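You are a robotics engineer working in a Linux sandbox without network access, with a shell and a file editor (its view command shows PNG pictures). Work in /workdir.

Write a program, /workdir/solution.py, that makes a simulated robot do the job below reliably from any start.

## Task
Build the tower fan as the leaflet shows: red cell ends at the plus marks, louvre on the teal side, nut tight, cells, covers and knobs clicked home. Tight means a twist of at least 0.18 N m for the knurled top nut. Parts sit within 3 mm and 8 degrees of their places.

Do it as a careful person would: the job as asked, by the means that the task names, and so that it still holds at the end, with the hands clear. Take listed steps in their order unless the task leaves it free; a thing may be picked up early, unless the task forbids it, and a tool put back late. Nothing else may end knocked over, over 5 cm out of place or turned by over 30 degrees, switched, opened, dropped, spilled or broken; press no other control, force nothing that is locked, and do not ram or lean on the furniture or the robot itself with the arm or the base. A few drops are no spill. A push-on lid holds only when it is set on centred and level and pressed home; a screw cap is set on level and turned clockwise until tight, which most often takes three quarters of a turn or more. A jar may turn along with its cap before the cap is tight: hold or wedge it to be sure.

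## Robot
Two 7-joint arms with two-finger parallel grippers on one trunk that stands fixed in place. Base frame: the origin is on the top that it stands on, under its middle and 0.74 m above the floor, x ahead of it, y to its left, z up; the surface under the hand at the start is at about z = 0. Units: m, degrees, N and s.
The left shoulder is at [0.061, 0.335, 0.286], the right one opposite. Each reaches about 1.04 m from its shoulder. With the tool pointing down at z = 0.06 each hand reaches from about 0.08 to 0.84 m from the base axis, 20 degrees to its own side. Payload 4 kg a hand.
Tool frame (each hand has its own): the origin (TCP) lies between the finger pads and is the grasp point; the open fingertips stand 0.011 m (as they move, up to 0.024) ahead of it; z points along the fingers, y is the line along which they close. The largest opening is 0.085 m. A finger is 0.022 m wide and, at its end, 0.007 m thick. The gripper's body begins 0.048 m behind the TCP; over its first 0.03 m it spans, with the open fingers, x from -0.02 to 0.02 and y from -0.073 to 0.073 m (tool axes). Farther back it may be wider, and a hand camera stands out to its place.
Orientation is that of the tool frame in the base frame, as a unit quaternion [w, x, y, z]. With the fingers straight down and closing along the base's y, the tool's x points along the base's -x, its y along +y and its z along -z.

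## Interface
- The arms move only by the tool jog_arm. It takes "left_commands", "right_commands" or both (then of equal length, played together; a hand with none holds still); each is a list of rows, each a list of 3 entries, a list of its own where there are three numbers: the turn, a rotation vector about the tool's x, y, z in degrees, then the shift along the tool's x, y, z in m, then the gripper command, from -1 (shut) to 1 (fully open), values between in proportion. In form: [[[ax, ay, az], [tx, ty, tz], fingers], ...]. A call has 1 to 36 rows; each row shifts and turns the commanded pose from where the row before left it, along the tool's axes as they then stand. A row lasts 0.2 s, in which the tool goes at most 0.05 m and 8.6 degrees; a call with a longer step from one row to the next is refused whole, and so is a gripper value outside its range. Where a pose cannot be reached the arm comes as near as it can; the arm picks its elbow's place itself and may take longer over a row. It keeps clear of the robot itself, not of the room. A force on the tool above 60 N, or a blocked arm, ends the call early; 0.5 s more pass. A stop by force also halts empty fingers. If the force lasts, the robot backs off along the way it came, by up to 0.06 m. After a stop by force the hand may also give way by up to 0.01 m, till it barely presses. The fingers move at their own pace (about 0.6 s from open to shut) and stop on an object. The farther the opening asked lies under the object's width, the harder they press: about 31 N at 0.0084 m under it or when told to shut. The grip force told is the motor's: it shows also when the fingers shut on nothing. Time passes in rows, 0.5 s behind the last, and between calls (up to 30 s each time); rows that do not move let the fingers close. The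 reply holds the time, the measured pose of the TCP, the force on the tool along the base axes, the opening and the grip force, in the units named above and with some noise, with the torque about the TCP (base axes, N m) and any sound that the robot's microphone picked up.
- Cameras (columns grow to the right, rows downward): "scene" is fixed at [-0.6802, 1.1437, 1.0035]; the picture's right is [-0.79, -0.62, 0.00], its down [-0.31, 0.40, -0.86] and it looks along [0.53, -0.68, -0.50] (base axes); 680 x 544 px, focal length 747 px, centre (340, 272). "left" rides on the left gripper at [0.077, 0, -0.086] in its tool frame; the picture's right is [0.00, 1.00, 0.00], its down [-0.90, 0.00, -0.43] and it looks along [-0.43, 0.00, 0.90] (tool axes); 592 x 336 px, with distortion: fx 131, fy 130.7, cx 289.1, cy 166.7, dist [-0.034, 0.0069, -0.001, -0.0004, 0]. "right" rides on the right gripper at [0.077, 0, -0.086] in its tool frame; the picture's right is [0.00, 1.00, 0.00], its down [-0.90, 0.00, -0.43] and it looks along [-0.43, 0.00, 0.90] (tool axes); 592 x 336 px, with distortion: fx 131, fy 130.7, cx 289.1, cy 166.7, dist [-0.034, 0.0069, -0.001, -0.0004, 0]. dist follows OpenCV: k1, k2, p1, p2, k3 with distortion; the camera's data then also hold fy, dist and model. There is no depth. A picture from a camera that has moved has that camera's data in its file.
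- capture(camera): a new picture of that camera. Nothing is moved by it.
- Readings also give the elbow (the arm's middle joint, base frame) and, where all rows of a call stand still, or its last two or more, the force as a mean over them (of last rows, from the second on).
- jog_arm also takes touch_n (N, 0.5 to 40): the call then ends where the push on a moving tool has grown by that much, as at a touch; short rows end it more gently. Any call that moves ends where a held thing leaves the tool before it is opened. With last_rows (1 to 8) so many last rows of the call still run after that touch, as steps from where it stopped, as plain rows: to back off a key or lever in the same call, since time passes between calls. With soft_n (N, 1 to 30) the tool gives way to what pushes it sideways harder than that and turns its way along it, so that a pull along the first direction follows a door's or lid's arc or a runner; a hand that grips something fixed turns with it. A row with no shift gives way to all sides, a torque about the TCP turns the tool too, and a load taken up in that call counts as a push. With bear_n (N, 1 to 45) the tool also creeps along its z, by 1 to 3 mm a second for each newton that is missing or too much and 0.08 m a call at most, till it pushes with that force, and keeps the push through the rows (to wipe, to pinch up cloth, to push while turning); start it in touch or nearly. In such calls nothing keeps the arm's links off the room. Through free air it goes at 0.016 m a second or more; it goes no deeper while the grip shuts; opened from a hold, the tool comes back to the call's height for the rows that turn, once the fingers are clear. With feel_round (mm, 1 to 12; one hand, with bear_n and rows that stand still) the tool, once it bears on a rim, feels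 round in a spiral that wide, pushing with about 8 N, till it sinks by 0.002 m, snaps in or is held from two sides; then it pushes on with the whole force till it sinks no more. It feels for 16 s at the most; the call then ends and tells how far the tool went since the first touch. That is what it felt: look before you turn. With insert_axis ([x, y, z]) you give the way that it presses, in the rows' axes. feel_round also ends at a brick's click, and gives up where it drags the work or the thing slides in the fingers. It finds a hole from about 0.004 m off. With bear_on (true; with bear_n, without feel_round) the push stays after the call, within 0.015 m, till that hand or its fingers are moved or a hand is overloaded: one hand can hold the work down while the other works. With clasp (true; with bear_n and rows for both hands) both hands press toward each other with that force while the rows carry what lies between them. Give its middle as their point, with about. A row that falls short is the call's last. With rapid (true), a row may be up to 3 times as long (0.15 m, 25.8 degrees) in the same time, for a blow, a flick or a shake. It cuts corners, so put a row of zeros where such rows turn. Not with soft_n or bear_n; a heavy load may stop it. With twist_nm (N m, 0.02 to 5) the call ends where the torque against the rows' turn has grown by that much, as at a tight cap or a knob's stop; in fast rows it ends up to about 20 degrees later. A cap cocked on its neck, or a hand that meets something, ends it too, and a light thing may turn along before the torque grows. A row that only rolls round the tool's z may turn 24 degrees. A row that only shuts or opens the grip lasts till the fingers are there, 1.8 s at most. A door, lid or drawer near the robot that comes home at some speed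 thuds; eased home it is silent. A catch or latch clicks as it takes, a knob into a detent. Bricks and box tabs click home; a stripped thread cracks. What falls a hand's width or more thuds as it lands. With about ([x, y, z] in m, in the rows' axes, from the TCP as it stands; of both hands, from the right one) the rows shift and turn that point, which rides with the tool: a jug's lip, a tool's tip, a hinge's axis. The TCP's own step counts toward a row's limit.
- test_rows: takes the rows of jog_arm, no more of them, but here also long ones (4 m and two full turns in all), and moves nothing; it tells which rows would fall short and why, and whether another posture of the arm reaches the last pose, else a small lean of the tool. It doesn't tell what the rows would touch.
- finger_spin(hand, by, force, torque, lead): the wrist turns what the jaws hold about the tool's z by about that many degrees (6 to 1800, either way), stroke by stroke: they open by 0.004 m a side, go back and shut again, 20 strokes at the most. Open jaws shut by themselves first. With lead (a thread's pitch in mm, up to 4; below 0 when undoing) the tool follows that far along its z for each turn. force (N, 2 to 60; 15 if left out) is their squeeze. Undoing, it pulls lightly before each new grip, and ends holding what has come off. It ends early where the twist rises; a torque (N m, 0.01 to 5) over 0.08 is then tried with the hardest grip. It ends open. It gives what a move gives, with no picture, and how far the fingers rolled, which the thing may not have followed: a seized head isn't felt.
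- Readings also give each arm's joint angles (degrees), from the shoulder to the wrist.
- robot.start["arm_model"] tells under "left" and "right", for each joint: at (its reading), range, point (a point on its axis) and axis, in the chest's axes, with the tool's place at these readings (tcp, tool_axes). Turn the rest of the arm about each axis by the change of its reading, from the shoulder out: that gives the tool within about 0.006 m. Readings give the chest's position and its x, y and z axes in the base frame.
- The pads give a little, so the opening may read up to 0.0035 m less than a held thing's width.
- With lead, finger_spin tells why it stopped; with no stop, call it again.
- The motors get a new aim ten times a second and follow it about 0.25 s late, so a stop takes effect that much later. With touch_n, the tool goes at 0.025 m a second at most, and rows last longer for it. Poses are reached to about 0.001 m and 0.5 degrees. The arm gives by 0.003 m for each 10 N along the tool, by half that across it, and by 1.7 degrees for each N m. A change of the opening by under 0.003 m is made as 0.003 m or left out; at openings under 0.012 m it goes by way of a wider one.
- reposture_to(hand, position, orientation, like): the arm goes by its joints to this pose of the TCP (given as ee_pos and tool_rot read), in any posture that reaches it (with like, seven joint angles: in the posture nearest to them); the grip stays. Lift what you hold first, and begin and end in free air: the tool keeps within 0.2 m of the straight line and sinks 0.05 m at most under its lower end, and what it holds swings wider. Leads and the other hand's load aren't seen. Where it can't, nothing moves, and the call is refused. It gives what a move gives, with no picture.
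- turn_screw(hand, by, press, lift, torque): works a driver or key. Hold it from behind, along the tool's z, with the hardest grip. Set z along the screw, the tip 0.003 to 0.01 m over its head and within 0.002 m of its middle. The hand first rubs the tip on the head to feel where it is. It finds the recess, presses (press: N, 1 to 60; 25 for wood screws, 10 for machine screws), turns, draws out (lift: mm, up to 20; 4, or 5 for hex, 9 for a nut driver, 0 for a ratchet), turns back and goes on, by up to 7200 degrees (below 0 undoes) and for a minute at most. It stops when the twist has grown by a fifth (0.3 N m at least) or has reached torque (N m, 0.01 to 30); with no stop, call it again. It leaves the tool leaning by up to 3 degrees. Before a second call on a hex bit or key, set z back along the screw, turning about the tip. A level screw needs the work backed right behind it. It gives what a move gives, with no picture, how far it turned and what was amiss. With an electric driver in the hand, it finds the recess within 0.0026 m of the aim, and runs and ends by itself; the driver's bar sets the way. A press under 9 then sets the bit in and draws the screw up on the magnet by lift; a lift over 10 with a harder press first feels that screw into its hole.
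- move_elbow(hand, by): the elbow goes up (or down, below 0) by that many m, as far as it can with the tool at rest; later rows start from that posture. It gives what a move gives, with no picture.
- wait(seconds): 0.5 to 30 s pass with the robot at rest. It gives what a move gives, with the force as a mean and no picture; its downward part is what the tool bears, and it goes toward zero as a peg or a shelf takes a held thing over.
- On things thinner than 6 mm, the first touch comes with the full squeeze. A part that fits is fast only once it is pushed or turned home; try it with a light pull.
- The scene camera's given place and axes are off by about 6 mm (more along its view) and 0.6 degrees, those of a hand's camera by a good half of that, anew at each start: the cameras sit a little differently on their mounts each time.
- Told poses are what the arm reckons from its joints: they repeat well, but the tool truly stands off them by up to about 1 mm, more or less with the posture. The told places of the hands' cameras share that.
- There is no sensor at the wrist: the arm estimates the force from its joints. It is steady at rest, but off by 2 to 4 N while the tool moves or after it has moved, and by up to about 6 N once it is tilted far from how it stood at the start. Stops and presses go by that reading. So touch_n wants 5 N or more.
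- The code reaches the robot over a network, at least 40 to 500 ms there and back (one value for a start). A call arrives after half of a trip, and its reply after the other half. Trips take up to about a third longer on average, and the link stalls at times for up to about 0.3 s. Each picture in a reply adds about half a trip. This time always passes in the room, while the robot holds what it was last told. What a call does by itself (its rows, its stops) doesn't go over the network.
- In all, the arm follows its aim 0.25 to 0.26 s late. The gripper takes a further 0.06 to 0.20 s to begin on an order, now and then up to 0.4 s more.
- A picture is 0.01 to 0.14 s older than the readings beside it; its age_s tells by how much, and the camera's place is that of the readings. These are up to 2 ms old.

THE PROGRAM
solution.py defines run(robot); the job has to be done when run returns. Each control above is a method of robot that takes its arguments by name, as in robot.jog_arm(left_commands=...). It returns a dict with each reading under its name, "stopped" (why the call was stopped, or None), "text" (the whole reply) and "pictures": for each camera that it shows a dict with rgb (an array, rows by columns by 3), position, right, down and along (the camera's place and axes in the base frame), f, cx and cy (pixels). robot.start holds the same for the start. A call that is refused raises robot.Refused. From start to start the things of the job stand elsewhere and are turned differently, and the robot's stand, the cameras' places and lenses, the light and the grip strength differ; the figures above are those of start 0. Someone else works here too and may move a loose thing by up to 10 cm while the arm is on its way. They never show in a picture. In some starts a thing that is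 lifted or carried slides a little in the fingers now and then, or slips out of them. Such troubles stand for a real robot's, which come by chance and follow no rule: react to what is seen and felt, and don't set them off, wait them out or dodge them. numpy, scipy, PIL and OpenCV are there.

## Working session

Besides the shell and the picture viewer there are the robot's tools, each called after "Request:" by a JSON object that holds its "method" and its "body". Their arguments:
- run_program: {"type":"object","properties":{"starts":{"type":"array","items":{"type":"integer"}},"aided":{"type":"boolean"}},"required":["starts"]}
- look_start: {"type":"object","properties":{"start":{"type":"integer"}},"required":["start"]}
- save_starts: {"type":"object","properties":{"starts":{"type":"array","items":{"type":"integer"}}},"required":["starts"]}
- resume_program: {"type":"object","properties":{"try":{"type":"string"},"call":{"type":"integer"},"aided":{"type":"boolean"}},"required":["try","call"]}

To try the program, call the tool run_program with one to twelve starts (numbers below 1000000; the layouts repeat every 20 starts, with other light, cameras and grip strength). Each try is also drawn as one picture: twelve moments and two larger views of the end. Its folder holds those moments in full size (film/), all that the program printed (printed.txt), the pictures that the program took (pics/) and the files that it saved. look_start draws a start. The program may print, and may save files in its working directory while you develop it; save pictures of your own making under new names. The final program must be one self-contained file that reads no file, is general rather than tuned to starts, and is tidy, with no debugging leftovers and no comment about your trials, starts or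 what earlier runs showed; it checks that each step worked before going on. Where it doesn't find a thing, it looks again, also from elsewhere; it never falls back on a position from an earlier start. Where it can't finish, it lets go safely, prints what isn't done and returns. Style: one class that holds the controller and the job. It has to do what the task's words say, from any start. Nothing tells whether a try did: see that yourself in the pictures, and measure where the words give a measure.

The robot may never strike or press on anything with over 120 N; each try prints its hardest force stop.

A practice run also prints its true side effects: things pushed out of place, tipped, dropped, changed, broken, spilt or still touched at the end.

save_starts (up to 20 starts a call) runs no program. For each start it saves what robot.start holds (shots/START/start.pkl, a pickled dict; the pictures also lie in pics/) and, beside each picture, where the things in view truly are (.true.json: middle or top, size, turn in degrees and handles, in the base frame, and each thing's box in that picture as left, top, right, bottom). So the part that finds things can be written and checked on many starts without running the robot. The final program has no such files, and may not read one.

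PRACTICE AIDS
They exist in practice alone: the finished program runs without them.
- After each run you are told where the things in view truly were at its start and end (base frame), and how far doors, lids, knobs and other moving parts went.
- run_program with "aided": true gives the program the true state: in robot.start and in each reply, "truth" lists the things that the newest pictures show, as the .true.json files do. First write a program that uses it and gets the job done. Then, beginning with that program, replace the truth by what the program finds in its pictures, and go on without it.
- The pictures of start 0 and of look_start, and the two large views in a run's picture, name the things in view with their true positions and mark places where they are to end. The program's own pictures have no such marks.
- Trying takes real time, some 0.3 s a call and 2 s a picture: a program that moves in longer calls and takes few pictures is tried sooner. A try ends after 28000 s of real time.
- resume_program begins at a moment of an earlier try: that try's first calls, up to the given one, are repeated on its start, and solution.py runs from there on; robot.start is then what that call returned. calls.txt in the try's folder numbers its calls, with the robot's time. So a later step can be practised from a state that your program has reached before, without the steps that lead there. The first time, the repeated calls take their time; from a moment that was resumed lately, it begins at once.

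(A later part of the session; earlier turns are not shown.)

```bash
cd /workdir && cat src/l_sight.py src/o_job.py src/z_run.py
```

```text
    # ------------------------------------------------------------ looking

    def look(self, hand):
        """A picture from a hand's camera; its data also tell where the tool stands."""
        picture = self.robot.capture(camera=hand)["pictures"][hand]
        solids = MAST + [solid for side in HANDS
                         for solid in arm_solids(self.arms[side], self.joints(side))[:3 if side == hand else None]]
        if self.held:
            solids = posed(self.load_pose(), KINDS[self.held.part.kind].solids) + solids
        view = make_view(hand, picture, self.mounts[hand], self.opening(hand), solids)
        self.aim[hand] = view.told @ inverse(CAMERA)
        self.bias[hand] = self.aim[hand][:3, 3] - self.told(hand)[:3, 3]
        return view

    def survey(self):
        """Pictures of the whole table from both hands; after the first time, from more and from other places."""
        views, afresh, self.surveyed = [], self.surveyed, True
        for hand, side in zip(HANDS, (1, -1)):
            self.make_way_for(hand)
            for x, y, yaw, pitch in LOOKOUTS + (MORE_LOOKOUTS if afresh else []):
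                x, y, yaw = np.array([x, side * y, side * yaw]) + afresh * self.rng.normal(0, (0.025, 0.04, 15))
                paths = np.array([[frame((x, y, z), pointing_down(yaw, pitch))] for z in (0.28, 0.34)])
                way = best_way(self.arms[hand], paths, self.beads(hand), self.obstacles(hand), self.joints(hand), (0, 1))
                with suppress(Refusal):
                    if way:
                        self.travel(hand, way.joints)
                        self.jog(hand, rest=1)
                        views.append(self.look(hand))
        return views

    def riders(self, host):
        return [thing for thing in self.things if thing.host is host]

    def shape_of(self, thing):
        riders = self.riders(thing)
        return carrying(thing.kind, [(rider.kind, rider.seat) for rider in riders]) if riders else KINDS[thing.kind]

    def note(self, thing, pose):
        """Takes note of where a thing is, and with it what it carries."""
        thing.pose = pose
        for rider in self.riders(thing):
            rider.pose = pose @ rider.seat

    def sightings(self, views, shape, rest, area, others):
        """A few sightings in an area of a shape that rests in the given way."""
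        poses = likely_poses(views, shape, rest, area, others + self.fixtures(), 5)
        return [sighting(views, shape, pose, others) for pose in poses]

    def search(self, *arguments):
        """The best of those sightings."""
        return max(self.sightings(*arguments), key=score_of, default=UNSEEN)

    def spot(self, thing, views, reach):
        """Looks for a thing where it was and, unless it seems to be there, within `reach`. Whether it was found."""
        shape, others = self.shape_of(thing), self.others(thing, *self.riders(thing))
        seen = sighting(views, shape, thing.pose, others)
        if seen.support > 0.55 or seen.score > SURE:
            seen, reach = seen._replace(score=max(seen.score, SURE)), min(reach, 0.03)
        rest = shifted(thing.pose, -thing.pose[:3, 3] * (1, 1, 0))
        rest = frame(rotation=spin(EZ, -yaw_of(rest))) @ rest
        area = np.clip(thing.pose[:2, 3:] + (-reach, reach), *np.array(WORKTOP).T[..., None])
        elsewhere = self.search(views, shape, rest, area, others)
        seen = elsewhere if elsewhere.score > seen.score + 0.05 else seen
        if seen.score > DOUBTFUL:
            self.note(thing, seen.pose)
        return seen.score > DOUBTFUL

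    def find_fixtures(self, views):
        """Finds the base, the rack with its panels, and the cartons."""
        for kind, content in (("base", []), ("rack", RACKED)):
            host = next((thing for thing in self.things if thing.kind == kind), None)
            if host:
                self.spot(host, views, 1.5)
                continue
            seen = self.search(views, carrying(kind, content), np.eye(4), WORKTOP, self.others())
            if seen.score < DOUBTFUL:
                raise Setback(f"the {kind} is not to be seen")
            host = Thing(kind, seen.pose)
            self.things += [host] + [Thing(name, host.pose @ seat, host, seat) for name, seat in content]
            self.base = self.base or host
        if not self.walls_seen:
            self.room = [TABLE] + front_wall(views, self.others())

    def missing(self, kind):
        return sum(step.kind == kind for step in STEPS) - sum(thing.kind == kind for thing in self.things)

    def find_parts(self, views):
        """Finds the loose parts, as they stand upright on the table."""
        for needed in (SURE, DOUBTFUL):
            for kind in SEARCH_ORDER:
                while self.missing(kind) and kind not in dict(RACKED):
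                    seen = self.search(views, KINDS[kind], resting(KINDS[kind], UP), WORKTOP, self.others())
                    if seen.score < needed and seen.support < PLAIN:
                        break
                    self.things.append(Thing(kind, seen.pose))
            if not self.walls_seen:
                self.room, self.walls_seen = [TABLE] + front_wall(views, self.others()), True

    def circle_base(self, hand):
        """Pictures of the base from four sides."""
        self.make_way_for(hand)
        offsets = [np.zeros(3)] + [spin(EZ, angle)[:, 0] * radius for radius in (0.04, 0.08) for angle in range(0, 360, 45)]
        paths = [[frame(self.base.pose[:3, 3] + offset + 0.195 * EZ, pointing_down(yaw + 40 * k)) for k in range(7)]
                 for offset in offsets for yaw in range(0, 360, 45)]
        way = best_way(self.arms[hand], np.array(paths), self.beads(hand), self.obstacles(hand), self.joints(hand),
                       np.repeat(20 * np.linalg.norm(offsets, axis=1), 8))
        views = []
        if way:
            self.travel(hand, way.joints)
            for pose in way.poses[::2]:
                self.move(hand, pose, rest=2)
                views.append(self.look(hand))
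        return views

    def get_bearings(self):
        """Finds out how the cameras sit on the hands, and where everything is."""
        views = self.survey()
        self.find_fixtures(views)
        for hand in reversed(HANDS):
            views += self.circle_base(hand)
            own = nearest_views([view for view in views if view.hand == hand], self.base.pose, 7)
            others = self.others(self.base) + posed(self.base.pose, KINDS["base"].extras)
            mount, pose, support = fit_mount(own, KINDS["base"].solids, self.base.pose, others)
            if support < 0.4:
                raise Setback("the base does not show alike in all pictures")
            self.mounts[hand] = mount
            self.note(self.base, pose)
        views = [view._replace(pose=twisted(view.told, self.mounts[view.hand])) for view in views]
        self.find_fixtures(views)
        self.find_parts(views)
        self.find_lost_parts(views)

    def look_again(self):
        """Checks on everything on the table, and looks for what has got lost."""
        views = self.survey()
        self.find_fixtures(views)
        for part in [thing for thing in self.things if thing.kind in SEARCH_ORDER and not thing.host]:
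            if part.askew or not self.spot(part, views, 0.02):
                self.forget(part)
        self.find_lost_parts(views)

    def find_lost_parts(self, views):
        """Looks from near by for each missing part, at the likeliest places first."""
        for name in [name for name in SEARCH_ORDER for _ in range(self.missing(name))]:
            best = UNSEEN
            for place in self.likely_places(name, views):
                seen = self.inspect(name, place)
                if seen.score > DOUBTFUL and np.linalg.norm(seen.pose[:3, 3] - place) > 0.06:
                    seen = self.inspect(name, seen.pose[:3, 3])
                best = max(best, seen, key=score_of)
                if best.score > PLAIN:
                    break
            if best.score > DOUBTFUL:
                self.things.append(Thing(name, best.pose))
                self.seat_if_in_place(self.things[-1])

    def likely_places(self, name, views):
        """Where to look for a missing part: where it seems to lie, where it was last, on the base and in the rack."""
        kind, others = KINDS[name], self.others()
        found = [seen for rest in kind.rests for seen in self.sightings(views, kind, resting(kind, rest), WORKTOP, others)]
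        found.sort(key=score_of, reverse=True)
        clues = [self.last_seen[name]] if name in self.last_seen else []
        clues += [thing.pose[:3, 3] for thing in self.things if thing.kind not in SEARCH_ORDER]
        places, height = [], min(step.seat[2, 3] for step in STEPS if step.kind == name and not self.seated(step))
        for place in ([seen.pose[:3, 3] for seen in found if seen.score > SURE] + clues
                      + [seen.pose[:3, 3] for seen in found]):
            if all(np.linalg.norm((place - other)[:2]) > 0.05 for other in places):
                is_taken = any(distance(solid, place * (1, 1, 0)) < 0.01 for solid in others)
                places.append(np.r_[place[:2], max(height, 0.07) if is_taken else 0.01])
        return places[:6]

    def inspect(self, name, place):
        """The best sighting of a part round a place, in pictures from near by."""
        views = self.close_views(place, 2 * np.linalg.norm(KINDS[name].solids[0].half))
        if len(views) < 2:
            return UNSEEN
        seats = [raised(self.base.pose @ step.seat, height) for step in STEPS
                 if step.kind == name and not self.seated(step) for height in (0, 0.7 * step.slack)]
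        return find_stray(views, name, place, seats, self.things, self.room[1:])

    def seat_if_in_place(self, part):
        """Takes note of it if a part has fallen into its place."""
        for step in STEPS:
            if step.kind == part.kind and not self.seated(step):
                for turn in KINDS[part.kind].turns:
                    off = inverse(self.base.pose @ step.seat) @ part.pose @ turn
                    if (np.abs(off[:3, 3]) < (3 * MM, 3 * MM, step.slack)).all() and gap(off, np.eye(4))[1] < 9:
                        return self.seat(part, step.seat, step)

    def close_views(self, place, size):
        """Slanting pictures from all round a place, where there may be a thing of some size."""
        views, unknown = [], tube(place * (1, 1, 0), place + EZ * size / 2, size / 2)
        self.rise()
        for azimuth in np.arange(0, 360, 72) + self.rng.uniform(0, 72):
            options = list(itertools.product((0.15, 0.19, 0.24, 0.3), (45, 60, 75), (0, 20, -20)))
            paths = [[looking_at(place, reach, azimuth + aside, elevation)] for reach, elevation, aside in options]
            costs = [15 * reach + elevation / 30 + abs(aside) / 40 for reach, elevation, aside in options]
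            ways = {hand: best_way(self.arms[hand], paths, hand_beads(WIDEST),
                                   self.obstacles(hand, resting=True) + [unknown], self.joints(hand), costs)
                    for hand in HANDS}
            for hand in sorted(filter(ways.get, HANDS), key=lambda side: ways[side].cost)[:1]:
                with suppress(Refusal):
                    self.make_way_for(hand)
                    self.set_jaws(hand, WIDEST)
                    self.travel(hand, ways[hand].joints, [unknown])
                    self.jog(hand, rest=1)
                    views.append(self.look(hand))
        self.rise()
        return views

    def check_hold(self, view):
        """Sees how the part sits in the fingers; it may have slid. Whether it is about where it was."""
        hold, kind = self.held, KINDS[self.held.part.kind]
        tool, view = view.told @ inverse(CAMERA), view._replace(solids=view.solids[len(kind.solids):])
        before, others = hold.in_hand, self.others() + posed(tool @ hold.in_hand, kind.extras)
        best = fit_shape([view], kind.solids, tool @ hold.grasped, hold.spread, others, tool)
        for spread, good_enough in zip(SLID_HOLDS, (1, 0.6)):
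            if best.support < good_enough:
                fit = fit_shape([view], kind.solids, tool @ before, spread, others, tool, 3)
                best = fit if fit.evidence > best.evidence + 0.1 else best
        if best.support < 0.27:
            raise Setback(f"the {hold.part.kind} does not sit right in the fingers")
        hold.in_hand = inverse(tool) @ best.pose
        return gap(before, hold.in_hand)[1] < 6

    def check_host(self, host, view):
        """Sees where the base or the rack stands. Whether that is about where it was."""
        before, others = host.pose, self.others(host, *self.riders(host))
        level = standing(*before[:2, 3], 0, yaw_of(before))
        fit = fit_shape([view], self.shape_of(host).solids, level, (2, 2, 0.6, 0, 0, 1.5),
                        others + posed(level, KINDS[host.kind].extras))
        if fit.support > 0.4:
            self.note(host, fit.pose)
        elif not self.spot(host, [view], 0.13):
            raise Setback(f"the {host.kind} is not where it was")
        length, angle = gap(before, host.pose)
        return length < 8 * MM and angle < 8

    def aim_at(self, part, view):
        """Finds a part under the hand."""
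        if part.host:
            self.check_host(part.host, view)
        if part.step:
            return
        if part.host or part.askew:
            spread = RACKED_SPREAD if part.host and part.host is not self.base else ASKEW_SPREAD
            fit = fit_shape([view], KINDS[part.kind].solids, part.pose, spread, self.others(part))
            if fit.support > (0.2 if part.askew else DOUBTFUL):
                part.pose = fit.pose
                return
        elif self.spot(part, [view], 0.13):
            return
        raise self.lost(part, "is not where it was")

    # ------------------------------------------------------------ building a part in

    def line_up(self, step):
        """Brings the part in hand to just over its way in, by sight. Gives the height at which the hand is clear."""
        hold, hand = self.held, self.held.hand
        for _ in range(3):
            way = self.carry_to([raised(self.base.pose @ step.seat, step.release)])
            seat = inverse(self.base.pose) @ raised(way.poses[-1], -step.release) @ hold.in_hand
            view = self.look(hand)
            if self.check_hold(view) & self.check_host(self.base, view):
                break
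        else:
            raise Setback("the base keeps moving")
        goal = raised(self.base.pose @ seat, step.entry + 6 * MM) @ inverse(hold.in_hand)
        for _ in range(3):
            self.move(hand, raised(goal, max(self.aim[hand][2, 3] - goal[2, 3], 0)))
            if not self.jog(hand, goal, touch_n=10, rest=2):
                early = self.load_pose()[2, 3] - (self.base.pose @ seat)[2, 3] - step.entry
                hold.grasped = inverse(self.tool(hand)) @ raised(self.load_pose(), -early)
                self.move(hand, raised(self.aim[hand], 8 * MM), rest=2)
            view = self.look(hand)
            if not self.check_hold(view) & self.check_host(self.base, view):
                raise Setback("the part and the base are no longer lined up")
            goal = raised(self.base.pose @ seat, step.entry + 6 * MM) @ inverse(hold.in_hand)
            length, angle = gap(self.aim[hand], goal)
            if length < 2.5 * MM and angle < 1.5:
                break
        self.move(hand, goal, rest=1)
        return way.poses[0][2, 3]

    def insert(self, step):
        """Lowers the part into its guides. If it meets a rim, it feels for them or is tried a little to one side."""
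        hold, hand = self.held, self.held.hand
        start, self.clicked = self.aim[hand] @ hold.in_hand, False
        for offset in itertools.islice(self.pecks, len(PECKS)):
            over = shifted(start, self.base.pose[:3, 0] * offset * MM) @ inverse(hold.in_hand)
            self.move(hand, over, rest=2)
            unloaded = self.force(hand)[2]
            if not self.sink(step) and step.kind != "cell":
                self.jog(hand, rest=2, bear_n=12, feel_round=4, insert_axis=(-self.aim[hand][2, :3]).tolist())
                self.sink(step)
            if self.is_inside(step) or step.kind == "nut" and self.force_if_drawn(hand) < unloaded - 5:
                return
            self.move(hand, raised(self.aim[hand], over[2, 3] - self.aim[hand][2, 3]), rest=2)
            if not self.check_hold(self.look(hand)):
                raise Setback(f"the {step.name} has tipped in the fingers")
        raise Setback(f"the {step.name} does not go in")

    def force_if_drawn(self, hand):
        """The upward force on a hand that is drawn up a little for a moment; it tells if a thread has caught."""
        start = self.aim[hand]
        self.jog(hand, raised(start, 4 * MM), rest=3)
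        force = self.force(hand)[2]
        self.jog(hand, start, rest=1)
        return force

    def sink(self, step):
        """Lowers the part in hand toward its seat till it meets something. Whether it is then inside its guides."""
        force, pace = {"cell": (5.5, 0.001), "knob": (FIRM, 0.004)}.get(step.kind, (8, 0.004))
        self.lower((self.base.pose @ step.seat)[2, 3] + step.release + MM, force, pace)
        return self.is_inside(step)

    def is_inside(self, step):
        return self.clicked or self.load_pose()[2, 3] < (self.base.pose @ step.seat)[2, 3] + step.slack

    def press(self, part, force):
        """Presses on a part in its seat with the shut fingers. Gives how far over its place it then sits."""
        poses, costs = presses(part.step)
        hand, path = self.approach(part, [way_down(at) for at in self.base.pose @ poses], costs, 0)
        self.move(hand, raised(path[-1], max(part.step.slack, 0.03)))
        self.jog(hand, raised(path[-1], -force * GIVE - 5 * MM), touch_n=force, pace=0.002)
        excess = self.tool(hand)[2, 3] - path[-1][2, 3]
        self.move(hand, path[1], pace=0.015)
        self.move(hand, path[0])
        return excess

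    def press_home(self, part):
        """Presses a part till it clicks, or till it is down if it has no catch."""
        step = part.step
        for force in (step.push, min(step.push + 10, HARDEST)):
            excess = self.press(part, force)
            if excess < -3.5 * MM:
                raise self.lost(part, "is not in its place")
            if self.clicked if step.push == CLICK else excess < 2.5 * MM:
                return
        self.jammed = not self.jammed
        if self.jammed:
            raise self.lost(part, "does not go home")
        self.seat(part, raised(step.seat, excess))
        raise Setback(f"the {step.name} has to come out again")

    def twist(self, hand, by, torque):
        """Turns the nut on, and gives the twist that it has met."""
        self.jaws[hand] = loosened(KINDS["nut"].grips[0].width)
        text = self.order("finger_spin", hand=hand, by=by, force=20, torque=torque, lead=1.0)["text"]
        self.aim[hand] = self.tool(hand)
        slipping = re.search(r"at about ([\d.]+) N m", text)
        return torque if "rose to the torque" in text else float(slipping[1]) if slipping else 0.0

    def tighten(self, nut):
        """Runs the nut down its thread, then tightens it till it has twice met the twist that it needs."""
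        grip = KINDS["nut"].grips[0]
        paths = [way_down(raised(nut.pose, 2.5 * MM) @ turn @ grip.pose) for turn in ROUND]
        hand, path = self.approach(nut, paths, 0, loosened(grip.width))
        twists = []
        for _ in range(20):
            spot = frame(path[-1][:3, 3], pointing_down(yaw_of(self.aim[hand])))
            if not self.jog(hand, spot, touch_n=15, rest=1):
                raise self.lost(nut, "does not sit on its thread")
            twists.append(self.twist(hand, 120, NUT_TORQUE) if any(twists) else self.twist(hand, 360, NUT_TORQUE_LIGHT))
            if self.opening(hand) < grip.width / 2:
                raise self.lost(nut, "is not on the rod")
            if sum(twist > NUT_TORQUE_NEEDED for twist in twists) == 2:
                return self.move(hand, raised(self.aim[hand], HOVER), pace=0.015)
        raise Setback("the nut does not get tight")

    def seat(self, part, seat, step=None):
        """Takes note that a part sits on the base; with a step, in its place."""
        part.host, part.seat, part.step, part.pose = self.base, seat, step, self.base.pose @ seat

    def seated(self, step):
        return next((thing for thing in self.things if thing.step is step), None)

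    def build_in(self, step):
        if not self.seated(step):
            if not self.held:
                self.fetch(step)
            part, clear = self.held.part, self.line_up(step)
            self.insert(step)
            if step.kind == "nut":
                self.twist(self.held.hand, 360, NUT_TORQUE_LIGHT)
            self.seat(part, step.seat, step)
            self.let_go(clear)
        if step.kind == "nut":
            self.tighten(self.seated(step))
        elif step.push:
            self.press_home(self.seated(step))

    # ------------------------------------------------------------ the job

    def make_room(self):
        """Moves the base, as little as will do, if the hands lack room round it."""
        if self.roomy is not None and gap(self.roomy, self.base.pose)[0] < 0.02:
            return
        self.roomy = self.base.pose
        if self.has_room(self.base.pose, 3.5):
            return
        places = self.free_places(self.base, -0.01)[0]
        places = places[np.argsort(np.linalg.norm(places - self.base.pose[:2, 3], axis=1))][::3]
        for limit, (x, y) in itertools.product((2, 3.5), places):
            goal = standing(x, y, LEEWAY, yaw_of(self.base.pose))
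            if self.has_room(goal, limit) and self.take([self.base], [goal]):
                self.roomy = goal
                return self.set_down([goal])

    def rise(self):
        """Lifts both hands straight up, clear of everything on the table."""
        for hand in HANDS:
            goal = raised(self.aim[hand], max(0.34 - self.aim[hand][2, 3], 0))
            goal[0, 3] = min(goal[0, 3], 0.4)
            self.jog(hand, raised(self.aim[hand], goal[2, 3] - self.aim[hand][2, 3]), goal, pace=0.02)

    def recover(self):
        """Gets the hands clear after a setback. A part in hand gets two more tries, else all is looked at afresh."""
        self.rise()
        if self.held:
            self.held.setbacks += 1
            if self.held.setbacks < 3 and self.held.part is not self.base:
                return
            self.put_aside()
        if self.walls_seen:
            self.look_again()
            self.make_room()

    def persist(self, name, action, *arguments):
        """Tries an action until it works, a few times at most."""
        self.clicked, self.jammed, self.pecks = False, False, itertools.cycle(PECKS)
        for arm in self.arms.values():
            arm.shunned.clear()
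        for attempt in range(12):
            try:
                if attempt:
                    self.recover()
                return action(*arguments)
            except Setback as setback:
                print(f"{name}: {setback}")
        raise Setback(f"{name} failed")

    def withdraw(self):
        """Puts down what is still in hand and takes both hands out of the way."""
        for _ in range(3):
            with suppress(Setback):
                self.rise()
                if self.held:
                    self.put_aside()
                for hand in HANDS:
                    self.travel(hand, self.rests[hand])
                return

    def build(self):
        todo = list(STEPS)
        try:
            self.rise()
            self.persist("looking round", self.get_bearings)
            self.persist("making room", self.make_room)
            while todo:
                self.persist(todo[0].name, self.build_in, todo[0])
                todo.pop(0)
        except Setback:
            print("Not done:", ", ".join(step.name for step in todo))
        self.withdraw()


def run(robot):
    FanBuilder(robot).build()
```

```bash
cd /workdir && cat tails/log.py tails/full.py tails/x3.py; cat rep.sh lg.sh; ls runs | tail -15
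```

```text
import pickle, time, os, sys, builtins, re, traceback
LOG=open('log.txt','w')
def print(*a): builtins.print(*a,file=LOG,flush=True)
NAMES={'tower base':'base','ring motor':'motor','top plate':'plate','impeller drum':'drum','grooved side':'side','slatted louvre':'louvre','intake mesh':'mesh','knurled top nut':'nut','tower cell':'cell','cell cover':'cover','fluted knob':'knob'}
def R(a,n=1,k=1000): return (np.asarray(a)*k).round(n).tolist()
def short(t):
    t=re.sub(r'(left|right) joints allow a turn.*','',t); t=re.sub(r'stopped in row.*the force on the tool changed by as much as was asked.*','TOUCH',t)
    return re.sub(r'\s+',' ',' '.join(l for l in t.split('\n') if not re.match(r'(left|right)_|chest|clock',l)))[:400]
class Spy:
    def __init__(s,robot): s.r=robot; s.start=robot.start; s.Refused=robot.Refused; s.calls=0; s.last=None
    def __getattr__(s,name):
        def call(**a):
            s.calls+=1; s.last=getattr(s.r,name)(**a); return s.last
        return call
_fit=fit_shape
FITS=[]
def fit_shape(*a,**k):
    f=_fit(*a,**k); FITS.append(f); return f
_sighting=sighting
SIGHTS=[]
def sighting(*a,**k):
    f=_sighting(*a,**k); SIGHTS.append(f); return f
class Logged(FanBuilder):
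    verbose=False; tag='survey'; truth=(); t_grasp=0; nominal=None
    def order(self, control, **a):
        try: r=FanBuilder.order(self,control,**a)
        except Refusal as e: print('  REFUSED',self.robot.calls,control,R(a.get('position',[0]),0),a.get('like') and np.round(a['like']).tolist(),self.held and self.held.part.kind,str(e)[-60:]); raise
        except Setback as e:
            h=a.get('hand') or ('left' if 'left_commands' in a else 'right')
            print('  LOST',self.robot.calls,control,R(self.state[h+'_ee_pos'],0),'after',round(self.state['clock']-self.t_grasp,1),'s',short(self.state['text'])[:70]); raise
        h=a.get('hand') or ('left' if 'left_commands' in a else 'right')
        if self.verbose or r['stopped'] or 'heard' in r['text']:
            print('  #',self.robot.calls,control,{k:v for k,v in a.items() if 'commands' not in k and k not in('like','orientation','position','insert_axis')},R(r[h+'_ee_pos']),'z',self.held and R(self.load_pose()[2,3]),'F',r[h+'_contact_force'],'Tz',r[h+'_torque'][2],'w',r[h+'_gripper_width'],'|',short(r['text']))
        return r
    def move(self,hand,*p,**k):
        try: return FanBuilder.move(self,hand,*p,**k)
        except Setback as e:
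            if 'short' in str(e): g=gap(self.tool(hand),self.aim[hand]); print('  SHORT',self.robot.calls,R(g[0]),round(g[1],1),k,R(self.aim[hand][:3,3],0),self.state[hand+'_joint angles'],short(self.state['text']))
            raise
    def state_dict(self):
        return dict(things=[(t.kind,t.pose,t.host and self.things.index(t.host),t.seat) for t in self.things],steps=[t.step and t.step.name for t in self.things],room=[tuple(s) for s in self.room],walls_seen=self.walls_seen,
            held=self.held and dict(vars(self.held),part=self.things.index(self.held.part)),bias=dict(self.bias),aim=dict(self.aim),jaws=dict(self.jaws),last_seen=dict(self.last_seen),mounts=dict(self.mounts),arms={h:tuple(a) for h,a in self.arms.items()})
    def restore(self,d):
        self.things=[Thing(k,p,h,s) for k,p,h,s in d['things']]
        for t in self.things: t.host=None if t.host is None else self.things[t.host]
        for t,n in zip(self.things,d.get('steps',[])): t.step=next((s for s in STEPS if s.name==n),None)
        self.base=next((t for t in self.things if t.kind=='base'),None); self.room=[Solid(*r) for r in d['room']]; self.walls_seen=self.surveyed=d['walls_seen']; self.pecks=itertools.cycle(PECKS)
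        self.held=d['held'] and SimpleNamespace(**dict(d['held'],part=self.things[d['held']['part']]))
        for k in ('bias','aim','jaws','mounts','last_seen'): setattr(self,k,dict(d.get(k,{})))
    def look(self,hand):
        v=FanBuilder.look(self,hand); r=self.robot.last; d=dict(r['pictures'][hand]); t=r.get('truth') or []
        self.truth=t['things'] if isinstance(t,dict) else t
        d.update(truth=self.truth,read={k:v for k,v in self.state.items() if k not in('pictures','truth','arm_model')},hand=hand,tag=self.tag,mount=self.mounts[hand],**self.state_dict())
        pickle.dump(d,open(f'cap_{self.robot.calls:04d}_{self.tag}.pkl','wb'))
        return v
    def err(self,kind,pose):
        c=[t for t in self.truth if NAMES.get(t['name'])==kind]
        if not c: return ''
        P=[standing(*t['centre'][:2],t['centre'][2]-(0.076 if kind=='base' else 0),t['yaw']) for t in c]; k=int(np.argmin([gap(p,pose)[0] for p in P]))
        n=len(KINDS[kind].turns); per=360 if kind=='base' else 360/n
        return f"err {R(pose[:3,3]-P[k][:3,3])} yaw {0 if per<90 else round((yaw_of(pose)-c[k]['yaw']+per/2)%per-per/2,1)} tilt {tilt_of(pose):.1f}/{c[k]['tilt']}"
    def check_hold(self,view,*a):
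        g=self.held.grasped; n=len(FITS); h=self.held
        try: return FanBuilder.check_hold(self,view,*a)
        finally: e=h.in_hand@inverse(g); print('  hold',self.robot.calls,[round(f.support,2) for f in FITS[n:]],round(FITS[n].evidence,2),'moved',R(h.in_hand[:3,3]-g[:3,3]),R(rotation_vector(e[:3,:3]),1,57.3),self.err(h.part.kind,view.told@inverse(CAMERA)@h.in_hand),'| nominal',self.nominal is not None and self.err(h.part.kind,view.told@inverse(CAMERA)@self.nominal)[4:])
    def check_host(self,host,view):
        b=host.pose; n=len(FITS)
        try: return FanBuilder.check_host(self,host,view)
        finally: print('  tower' if host is self.base else '  rack',self.robot.calls,round(FITS[n].support,2),'moved',R(host.pose[:3,3]-b[:3,3]),self.err(host.kind,host.pose))
    def press(self,part,force):
        self.tag='press_'+part.kind; e=FanBuilder.press(self,part,force); print('  pressed',part.kind,force,'excess',R(e),'clicked',self.clicked); return e
    def bring_out(self,parts,seat):
        print('  BRING_OUT',self.robot.calls,[(R(p.pose[:3,3],0),round(tilt_of(p.pose))) for p in parts]); return FanBuilder.bring_out(self,parts,seat)
    def drag(self,part):
        self.tag='take_'+part.kind; b=part.pose; self.verbose=True
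        try: FanBuilder.drag(self,part)
        finally: self.verbose=False; print('  DRAG',self.robot.calls,part.kind,R(b[:3,3],0),R(part.pose[:3,3],0))
    def set_down(self,goals):
        p=self.held.part; FanBuilder.set_down(self,goals); print('  set down',p.kind,R(p.pose[:3,3],0),self.err(p.kind,p.pose))
    def aim_at(self,part,view):
        b=part.pose; n=len(FITS); m=len(SIGHTS)
        try: FanBuilder.aim_at(self,part,view)
        finally: part.step or print('  aim',self.robot.calls,part.kind,[round(f.support,2) for f in FITS[n:n+2]],[round(f.score,2) for f in SIGHTS[m:]],'moved',R(part.pose[:3,3]-b[:3,3]),self.err(part.kind,part.pose))
    def grasp(self,plan,path):
        hand,part,grip=plan[:3]; print('  grasp',hand,'pitch',round(np.degrees(np.arcsin(path[-1][2,0]))),'/',round(np.degrees(np.arcsin(grip.pose[2,0]))),R(part.pose[:3,3],0),'w',R(grip.width,0),R(plan.opening,0),'cost',round(plan.cost,1)); self.t_grasp=self.state['clock']; self.nominal=inverse(grip.pose); FanBuilder.grasp(self,plan,path); self.tag='put_'+part.kind
    def take(self,parts,*a,**k):
        self.tag='take_'+(parts[0].kind if parts else ''); return FanBuilder.take(self,parts,*a,**k)
    def survey(self,*a,**k):
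        self.tag='survey'; return FanBuilder.survey(self,*a,**k)
    def close_views(self,*a):
        self.tag=self.tag if 'drop' in self.tag else 'close'; return FanBuilder.close_views(self,*a)
    def circle_base(self,*a):
        self.tag='spin'; return FanBuilder.circle_base(self,*a)
    def insert(self,step):
        self.verbose=True; print('  home',R((self.base.pose@step.seat)[2,3])); return FanBuilder.insert(self,step)
    def let_go(self,*a):
        self.verbose=False; self.tag='after_'+self.held.part.kind; return FanBuilder.let_go(self,*a)
    def tighten(self,nut):
        self.verbose=True; self.tag='tight'; FanBuilder.tighten(self,nut); self.verbose=False
    def recover(self,*a):
        self.verbose=False; print('  RECOVER',self.robot.calls); return FanBuilder.recover(self,*a)
    def inspect(self,name,place):
        self.tag='close'; f=FanBuilder.inspect(self,name,place); print('  INSPECT',self.robot.calls,name,R(place,0),'sup %.2f'%f.score,f.pose is not None and (R(f.pose[:3,3],0),self.err(name,f.pose))); return f
    def find_lost_parts(self,views):
        FanBuilder.find_lost_parts(self,views); print('  things',' '.join(f'{t.kind}({t.pose[0,3]*1000:.0f},{t.pose[1,3]*1000:.0f}'+(f',t{tilt_of(t.pose):.0f})' if tilt_of(t.pose)>10 else ')') for t in self.things if t.host is not self.base),'MISSING',[k for k in SEARCH_ORDER if self.missing(k)])
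    def persist(self,name,*a):
        pickle.dump(self.state_dict(),open(f'state_{self.robot.calls:04d}.pkl','wb'))
        print('==',name,'call',self.robot.calls,'clock',self.state['clock'],'cpu',round(time.process_time())); return FanBuilder.persist(self,name,*a)
def run(robot):
    s=Logged(Spy(robot))
    try: s.build(); print('END',s.robot.calls,s.state['clock'])
    except Exception: print(traceback.format_exc()); raise
def run(robot):
    import PIL.Image
    r=robot.start
    print({k:v for k,v in r.items() if 'right' in k and 'joint' not in k},r['clock'])
    for i in range(6):
        p=robot.capture(camera='right'); PIL.Image.fromarray(p['pictures']['right']['rgb']).save(f'q{i}.png')
        t=p.get('truth'); t=t['things'] if isinstance(t,dict) else t
        print([ (x['name'][:8],x['centre'],x['tilt']) for x in t if x['name'].split()[-1] in('mesh','louvre','side')])
        r=robot.jog_arm(right_commands=[[[0,0,0],[0,0,-0.003],-1]]*(2+i))
        print(r['right_ee_pos'],r['right_gripper_width'],r['right_grasp_force'],r['right_contact_force'])
#!/bin/bash
# rep.sh RUN : setbacks per start
for d in runs/$1*; do echo "--- $d"; grep -E "^[a-zA-Z]|LOST|FORCED|Error|force on the tool pa" $d/log.txt | grep -v "^==\|was dropped\|has left the" | sed 's/ jog_arm / /; s/\.0\b//g; s/stopped in row.*left the tool.*//' | cut -c1-${2:-90} | uniq -c | sed 's/^ *1 //; s/^ *//'; done
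#!/bin/bash
# lg.sh RUN from to n width
sed -n "/$2/,/$3/p" runs/$1/log.txt | grep -v "things\|RECOVER\|was dropped" | sed 's/tilt/t/; s/| nominal.*//; s/jog_arm//; s/\.0\b//g; s/, / /g; s/err /e/; s/stopped in row.*as much as was.*/TOUCH/; s/the [a-z]* tool went since the first touch/went/; s/[{}]//g'"; s/'//g" | grep -v "${6:-zzzz}" | cut -c1-${5:-140} | head -${4:-30}
020_start122
020_start123
020_start124
020_start125
020_start126
023_start127
023_start128
023_start129
023_start130
023_start131
023_start132
023_start133
023_start134
023_start135
023_start136
```

```bash
cd /workdir && grep -n "==\|BRING\|LOST\|things\|INSPECT" runs/023_start131/log.txt | tail -40 | cut -c1-170; ls runs/023_start131 | grep -E "state|cap_04" | tr '\n' ' '; cat tails/x2.py tails/x1.py tails/drops.py tails/forced.py
```

```text
57:== ring motor call 191 clock 451.1 cpu 42
67:== first drum call 215 clock 504.6 cpu 43
79:== second drum call 240 clock 561.9 cpu 44
89:== third drum call 261 clock 598.7 cpu 44
99:== first side call 284 clock 643.6 cpu 45
113:== second side call 317 clock 716.7 cpu 46
117:  LOST 329 jog_arm [311.0, -400.0, 237.0] after 11.9 s  stopped in row 4 (right hand): the held thing left the tool; the comm
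120:  INSPECT 413 side [212.0, -450.0, 10.0] sup 1.15 ([213.0, -451.0, 18.0], 'err [0.6, -0.0, 1.0] yaw 0.5 tilt 90.1/90')
121:  things base(216,-205) rack(309,-457) louvre(280,-509) mesh(327,-516) plate(65,-213) knob(89,-535) knob(193,-654) nut(213,-423) side(213,-451,t90) MISSING []
122:  BRING_OUT 413 [([213.0, -451.0, 18.0], 90)]
125:  INSPECT 496 side [211.0, -450.0, 10.0] sup 1.11 ([213.0, -451.0, 18.0], 'err [0.5, 0.3, 0.8] yaw 0.9 tilt 90.3/90')
126:  things base(216,-206) rack(310,-457) louvre(280,-508) mesh(328,-516) plate(66,-214) knob(89,-534) knob(193,-654) nut(213,-424) side(213,-451,t90) MISSING []
127:  BRING_OUT 496 [([213.0, -451.0, 18.0], 90)]
130:  INSPECT 580 side [212.0, -450.0, 10.0] sup 1.12 ([212.0, -451.0, 18.0], 'err [0.5, 0.4, 0.8] yaw 1.0 tilt 90.3/90')
131:  things base(216,-205) rack(310,-457) louvre(280,-508) mesh(327,-516) plate(66,-214) knob(89,-535) knob(193,-654) nut(213,-424) side(212,-451,t90) MISSING []
132:  BRING_OUT 580 [([212.0, -451.0, 18.0], 90)]
135:  INSPECT 661 side [212.0, -450.0, 10.0] sup 1.11 ([212.0, -451.0, 18.0], 'err [0.5, 0.3, 0.7] yaw 0.8 tilt 90.2/90')
136:  things base(216,-205) rack(310,-457) louvre(280,-509) mesh(327,-516) plate(66,-214) knob(89,-534) knob(193,-654) nut(213,-424) side(212,-451,t90) MISSING []
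137:  BRING_OUT 661 [([212.0, -451.0, 18.0], 90)]
140:  INSPECT 745 side [211.0, -450.0, 10.0] sup 1.14 ([212.0, -451.0, 18.0], 'err [0.3, 0.1, 1.1] yaw 0.6 tilt 90.2/90')
141:  things base(216,-206) rack(309,-457) louvre(279,-509) mesh(327,-517) plate(66,-214) knob(89,-535) knob(193,-655) nut(213,-424) side(212,-451,t90) MISSING []
142:  BRING_OUT 745 [([212.0, -451.0, 18.0], 90)]
145:  INSPECT 829 side [212.0, -450.0, 10.0] sup 1.14 ([212.0, -451.0, 18.0], 'err [0.5, 0.1, 0.9] yaw 0.3 tilt 90.0/90')
146:  things base(216,-206) rack(310,-457) louvre(280,-509) mesh(327,-516) plate(66,-214) knob(89,-534) knob(193,-654) nut(214,-424) side(212,-451,t90) MISSING []
147:  BRING_OUT 829 [([212.0, -451.0, 18.0], 90)]
150:  INSPECT 910 side [212.0, -450.0, 10.0] sup 1.11 ([212.0, -451.0, 18.0], 'err [0.5, 0.1, 0.7] yaw 1.0 tilt 90.3/90')
151:  things base(216,-206) rack(309,-457) louvre(280,-509) mesh(327,-516) plate(66,-214) knob(90,-534) knob(193,-654) nut(213,-424) side(212,-451,t90) MISSING []
152:  BRING_OUT 910 [([212.0, -451.0, 18.0], 90)]
155:  INSPECT 993 side [212.0, -450.0, 10.0] sup 1.13 ([212.0, -451.0, 18.0], 'err [0.4, 0.1, 0.9] yaw 0.6 tilt 90.1/90')
156:  things base(216,-206) rack(309,-456) louvre(280,-508) mesh(327,-516) plate(66,-214) knob(89,-535) knob(193,-654) nut(213,-424) side(212,-451,t90) MISSING []
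157:  BRING_OUT 993 [([212.0, -451.0, 18.0], 90)]
160:  INSPECT 1074 side [212.0, -450.0, 10.0] sup 1.13 ([213.0, -451.0, 18.0], 'err [0.6, 0.1, 0.9] yaw 0.6 tilt 90.2/90')
161:  things base(216,-205) rack(309,-457) louvre(280,-509) mesh(327,-516) plate(66,-213) knob(89,-535) knob(193,-654) nut(213,-425) side(213,-451,t90) MISSING []
162:  BRING_OUT 1074 [([213.0, -451.0, 18.0], 90)]
165:  INSPECT 1159 side [213.0, -449.0, 10.0] sup 1.11 ([212.0, -451.0, 18.0], 'err [0.5, 0.4, 0.7] yaw 0.9 tilt 90.3/90')
166:  things base(216,-205) rack(310,-457) louvre(280,-508) mesh(328,-516) plate(66,-214) knob(89,-535) knob(193,-654) nut(214,-423) side(212,-451,t90) MISSING []
167:  BRING_OUT 1159 [([212.0, -451.0, 18.0], 90)]
170:  INSPECT 1243 side [211.0, -449.0, 10.0] sup 1.13 ([213.0, -451.0, 18.0], 'err [0.5, 0.1, 0.9] yaw 0.7 tilt 90.1/90')
171:  things base(216,-206) rack(310,-457) louvre(280,-508) mesh(327,-516) plate(66,-214) knob(89,-535) knob(193,-654) nut(213,-424) side(213,-451,t90) MISSING []
172:  BRING_OUT 1243 [([213.0, -451.0, 18.0], 90)]
cap_0402_close.pkl cap_0406_close.pkl cap_0411_close.pkl cap_0419_survey.pkl cap_0422_survey.pkl cap_0426_survey.pkl cap_0429_survey.pkl cap_0432_survey.pkl cap_0437_survey.pkl cap_0441_survey.pkl cap_0445_survey.pkl cap_0448_survey.pkl cap_0451_survey.pkl cap_0454_survey.pkl cap_0457_survey.pkl cap_0461_survey.pkl cap_0464_survey.pkl cap_0470_close.pkl cap_0477_close.pkl cap_0484_close.pkl cap_0488_close.pkl cap_0494_close.pkl state_0002.pkl state_0053.pkl state_0086.pkl state_0120.pkl state_0159.pkl state_0191.pkl state_0215.pkl state_0240.pkl state_0261.pkl state_0284.pkl state_0317.pkl 
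def run(robot):
    s=Dev(robot); s.absorb(robot.start['truth'])
    tr=s.travel
    def travel(h,j):
        c=s.calls; t=s.state['clock']; tr(h,j)
        if s.calls>c: print('travel',h,s.calls-c,round(s.state['clock']-t,1),np.degrees(s.joints(h)-j).round().tolist())
    s.travel=travel
    s.survey()
    for hand in ('right','left'):
        s.make_way_for(hand); b=s.base.pose[:3,3]
        offs=[(0,0)]+[(r*np.cos(a),r*np.sin(a)) for r in (0.04,0.08) for a in np.arange(8)*np.pi/4]
        paths=[[frame((b[0]+o[0],b[1]+o[1],0.195),pointing_down(y+k*40)) for k in range(7)] for o in offs for y in range(0,360,45)]
        bias=np.repeat(np.linalg.norm(offs,axis=1)*20,8)
        w=best_way(s.arms[hand],np.array(paths),hand_beads(WIDEST),s.obstacles(hand),s.joints(hand),bias)
        if w is None: print('no spin',hand); continue
        print('spin',hand,R(w.poses[0][:3,3]-b),w.cost)
        s.travel(hand,w.joints)
        for k in (0,2,4,6):
            s.move(hand,w.poses[k],rest=2); s.see(hand,'spin'); print(np.degrees(s.joints(hand)).round().tolist())
class Dev(Logged):
    def absorb(self,truth):
        used=set()
        truth=truth['things'] if isinstance(truth,dict) else truth
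        for t in truth:
            if t['name'] not in NAMES: continue
            k=NAMES[t['name']]; c=t['centre']; P=standing(c[0],c[1],c[2]-(0.076 if k=='base' else 0),t['yaw'])
            same=[u for u in self.things if u.kind==k and id(u) not in used]
            same.sort(key=lambda u:gap(u.pose,P)[0])
            full=sum(u.kind==k for u in self.things)>={'cell':2,'cover':2,'drum':3,'side':2,'knob':2}.get(k,1)
            if same and (gap(same[0].pose,P)[0]<0.015 or full): u=same[0]
            else: u=SimpleNamespace(kind=k,done=False); self.things.append(u)
            u.pose=P; u.truth=t; used.add(id(u))
        self.base=[u for u in self.things if u.kind=='base'][0]
    def see(self,hand,tag):
        if self.held: self.held.pose=self.tool(self.held.hand)@self.held.in_hand
        self.absorb(self.snap(hand,tag)['truth'])
    def survey(self):
        for hand,sg in zip(HANDS,(1,-1)):
            T=self.tool(hand); T[0,3]=min(T[0,3],0.40); T[2,3]=0.36; self.move(hand,T)
        for hand,sg in zip(HANDS,(1,-1)):
            self.make_way_for(hand)
            for x,y,yaw,pitch in ((0.28,0.10,0,10),(0.13,0.12,0,-15),(0.29,0.42,0,10),(0.12,0.57,60,0)):
                paths=np.array([[frame((x,sg*y,0.28),pointing_down(sg*yaw,pitch))]])
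                w=best_way(self.arms[hand],paths,hand_beads(WIDEST),self.obstacles(hand),self.joints(hand))
                self.travel(hand,w.joints); self.jog(hand,rest=1); self.see(hand,'survey')
        f=max(0.43,max(t.pose[0,3] for t in self.things)+0.06)*1000
        self.room=[TABLE,block((f,900),(-900,900),(0,185)),block((f+50,900),(-900,900),(0,290))]
    def take(self,part,goals):
        for _ in range(3):
            plan=self.plan(part,goals); hand=plan.hand; old=part.pose
            print('plan',part.kind,hand,round(np.degrees(np.arcsin(plan.grip.pose[2,0]))),round(plan.cost,2))
            self.make_way_for(hand); self.travel(hand,plan.way.joints)
            self.jaws[hand]=min(plan.grip.width+0.016,WIDEST)
            self.move(hand,plan.way.poses[1],rest=3); self.see(hand,'take_'+part.kind)
            if gap(old,part.pose)[0]<0.005: break
            print('moved'); self.move(hand,plan.way.poses[0])
        self.move(hand,plan.way.poses[-1],touch_n=12,rest=1)
        self.set_jaws(hand,0); print('width',self.opening(hand),plan.grip.width)
        part.hand=hand; part.in_hand=inverse(plan.grip.pose); part.width=plan.grip.width; self.held=part
        self.move(hand,plan.way.poses[1],plan.way.poses[0])
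        return hand
    def let_go(self,hand,way):
        part=self.held; self.set_jaws(hand,loosened(part.width)); self.held=None
        part.pose=self.tool(hand)@part.in_hand
        self.move(hand,raised(self.aim[hand],0.03),pace=0.01)
        self.move(hand,raised(self.aim[hand],way.poses[0][2,3]-self.aim[hand][2,3]),rest=2)
    def report(self,part):
        t=part.truth; b=self.base.pose; print('   TRUTH',part.kind,R((inverse(b)@part.pose)[:3,3]),'yaw',t['yaw']-self.base.truth['yaw'],'tilt',t['tilt'],t['foot_top_z'],'base',self.base.truth['centre'],self.base.truth['yaw'])
    def move_base(self,goal):
        hand=self.take(self.base,[goal]); b=self.base
        w=self.put_way(hand,b,b.in_hand,b.width,[goal],self.obstacles(hand),self.joints(hand))
        self.move(hand,w.poses[0]); self.move(hand,raised(w.poses[-1],0.006)); self.jog(hand,raised(w.poses[-1],-0.002),pace=0.002,touch_n=8)
        self.let_go(hand,w); self.see(hand,'base'); self.report(b)
    def put(self,sp):
        part=self.held; hand=part.hand
        goal=raised(self.base.pose@sp.seat,sp.release)
        w=self.put_way(hand,part,part.in_hand,part.width,[goal],self.obstacles(hand),self.joints(hand))
        self.travel(hand,w.joints); end=w.poses[-1]
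        self.move(hand,raised(end,sp.entry-sp.release+0.006),rest=3); self.see(hand,'put_'+sp.kind); self.report(part)
        d=(self.base.pose@sp.seat)[:3,3]-part.pose[:3,3]; d[2]=0; print('   shift',R(d))
        end=shifted(end,d); self.move(hand,shifted(self.aim[hand],d),rest=1)
        self.verbose=True
        down=(-end[2,:3]).tolist()
        ok=self.jog(hand,raised(end,0.001),touch_n=8,pace=0.004)
        left=self.tool(hand)[2,3]-end[2,3]; print('   left',R(left))
        if left>0.004 and sp.kind not in('cell','cover'):
            self.jog(hand,rest=2,bear_n=12,feel_round=4,insert_axis=down)
            print('   left',R(self.tool(hand)[2,3]-end[2,3]))
            self.jog(hand,raised(self.aim[hand],end[2,3]-self.aim[hand][2,3]),touch_n=10,pace=0.004)
            print('   left',R(self.tool(hand)[2,3]-end[2,3]))
        if sp.push:
            self.jog(hand,raised(self.aim[hand],end[2,3]-self.aim[hand][2,3]-0.012),touch_n=sp.push,pace=0.001)
            print('   left',R(self.tool(hand)[2,3]-end[2,3]))
            self.jog(hand,raised(self.aim[hand],0.001),rest=2)
        if sp.kind=='nut':
            self.order('finger_spin',hand=hand,by=1080,force=20,torque=0.25,lead=1.0); self.aim[hand]=self.tool(hand)
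        self.let_go(hand,w); self.verbose=False
        part.done=True; self.see(hand,'after_'+sp.kind); self.report(part)
    def save(self,tag):
        pickle.dump({k:v for k,v in vars(self).items() if k in('bias','aim','jaws','mounts','calls')}|dict(things=[dict(vars(t)) for t in self.things],room=[tuple(s) for s in self.room],held=self.held and [t is self.held for t in self.things].index(True)),open(f'state_{tag}.pkl','wb'))
        print('== state',tag,'call',self.calls,'clock',self.state['clock'])
    def restore(self,f):
        d=pickle.load(open(f,'rb')); self.__dict__.update(d); self.things=[SimpleNamespace(**t) for t in d['things']]
        self.room=[Solid(*r) for r in d['room']]; self.held=None if d['held'] is None else self.things[d['held']]
        self.base=[u for u in self.things if u.kind=='base'][0]
def run(robot):
    s=Logged(Spy(robot)); rng=np.random.default_rng(int(robot.start['pictures']['scene']['rgb'].astype(int).sum()))
    try:
        stage=rng.choice([0,2,4,6,8,9,10,11,12,13,14]); print('STAGE',stage)
        s.rise(); s.persist('looking round',s.get_bearings); s.persist('making room',s.make_room)
        for st in STEPS[:stage]:
            s.pecks=itertools.cycle(PECKS); s.persist(st.name,s.build_in,st)
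        done=set()
        for n,st in enumerate(STEPS[stage:]):
            try:
                parts=[t for t in s.things if t.kind==st.kind and not t.step and t not in done]
                if not parts: continue
                P=s.open_places(parts[0],KINDS[st.kind].rests[0] if st.kind in('louvre','mesh') else UP)
                if not s.take(parts,[raised(s.base.pose@st.seat,st.release)]) and not s.take(parts,P,spare=True): print('cannot take',st.name); continue
                h=s.held.hand; part=s.held.part; ontower=len(done)<2
                c=s.base.pose[:3,3]+np.r_[rng.normal(0,.03,2),0] if ontower else P[rng.integers(len(P))][:3,3]*(1,1,0)
                z=(0.21 if ontower else 0.12)+(0.1 if st.kind in('side','louvre','mesh') else 0)
                pitch=rng.choice([-40,-20,0,20,40] if ontower else [-60,-45,60,75])
                paths=[[frame(c+z*EZ,pointing_down(y,pitch,0))] for y in range(0,360,20)]
                way=best_way(s.arms[h],paths,s.beads(h),s.obstacles(h),s.joints(h))
                if way: s.travel(h,way.joints)
                s.held=None; s.things.remove(part); s.jaws[h]=WIDEST
                s.jog(h,shifted(s.aim[h],np.r_[rng.normal(0,.04,2),0.03]),pace=0.012,rest=8); s.rise()
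                s.tag='find'; known=[t.pose for t in s.things if t.kind==st.kind]; T=[]
                for hand in (h,HANDS[1-HANDS.index(h)]):
                    s.look(hand); T+=[t for t in s.truth if NAMES.get(t['name'])==st.kind and all(np.linalg.norm(p[:3,3]-t['centre'])>0.012 for p in known)]
                print('DROP',st.name,s.robot.calls,'tower' if ontower else 'table',pitch,R(c,0),T and (R(T[0]['centre'],0),T[0]['yaw'],T[0]['tilt']))
                done.add(part)
                if not T: continue
                size=2*np.linalg.norm(KINDS[st.kind].solids[0].half); place=np.array(T[0]['centre'])+np.r_[rng.normal(0,.005,2),0]
                s.tag='drop%d_%s'%(stage+n,st.kind); s.close_views(place,size); s.rise()
                part.pose=standing(*T[0]['centre'],T[0]['yaw'])@frame(rotation=spin(EY if st.kind=='side' else EX,T[0]['tilt'])); s.things.append(part)
            except Setback as e:
                print('setback',e); s.rise()
                if s.held: s.put_aside()
        s.survey(); print('END',s.robot.calls)
    except Exception: print(traceback.format_exc())
class Forced(Logged):
    fuse=None; dropped=()
    def grasp(self,plan,path):
        Logged.grasp(self,plan,path); k=plan.part.kind
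        if k not in self.dropped and self.drng.random()<CHANCE.get(k,0): self.fuse=int(self.drng.integers(1,4)); self.dropped+=(k,)
    def let_go(self,*a):
        self.fuse=None; return Logged.let_go(self,*a)
    def order(self,control,**a):
        if self.fuse is not None and self.held and control=='jog_arm' and self.held.hand+'_commands' in a:
            self.fuse-=1
            if self.fuse<=0:
                self.fuse=None; h=self.held; rows=a[h.hand+'_commands']; k=int(self.drng.integers(0,max(len(rows)-3,1)))
                for r in rows[k:]: r[2]=min(1,2*(h.width+0.012)/WIDEST-1)
                rows+=[[[0,0,0],[0,0,0],rows[-1][2]]]*min(4,36-len(rows))
                self.state=self.robot.jog_arm(**a); h.part.pose=self.load_pose(); self.held=None; self.aim[h.hand]=self.tool(h.hand)
                print('  FORCED',self.robot.calls,h.part.kind,R(h.part.pose[:3,3],0)); raise self.lost(h.part,'was dropped')
        return Logged.order(self,control,**a)
CHANCE=dict(cell=.25,cover=.35,motor=.4,drum=.3,side=.4,louvre=.5,mesh=.5,plate=.4,nut=.6,knob=.4)
def run(robot):
    s=Forced(Spy(robot)); s.drng=np.random.default_rng(int(robot.start['pictures']['scene']['rgb'].astype(int).sum()))
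    try: s.build(); print('END',s.robot.calls,s.state['clock'])
    except Exception: print(traceback.format_exc()); raise
```

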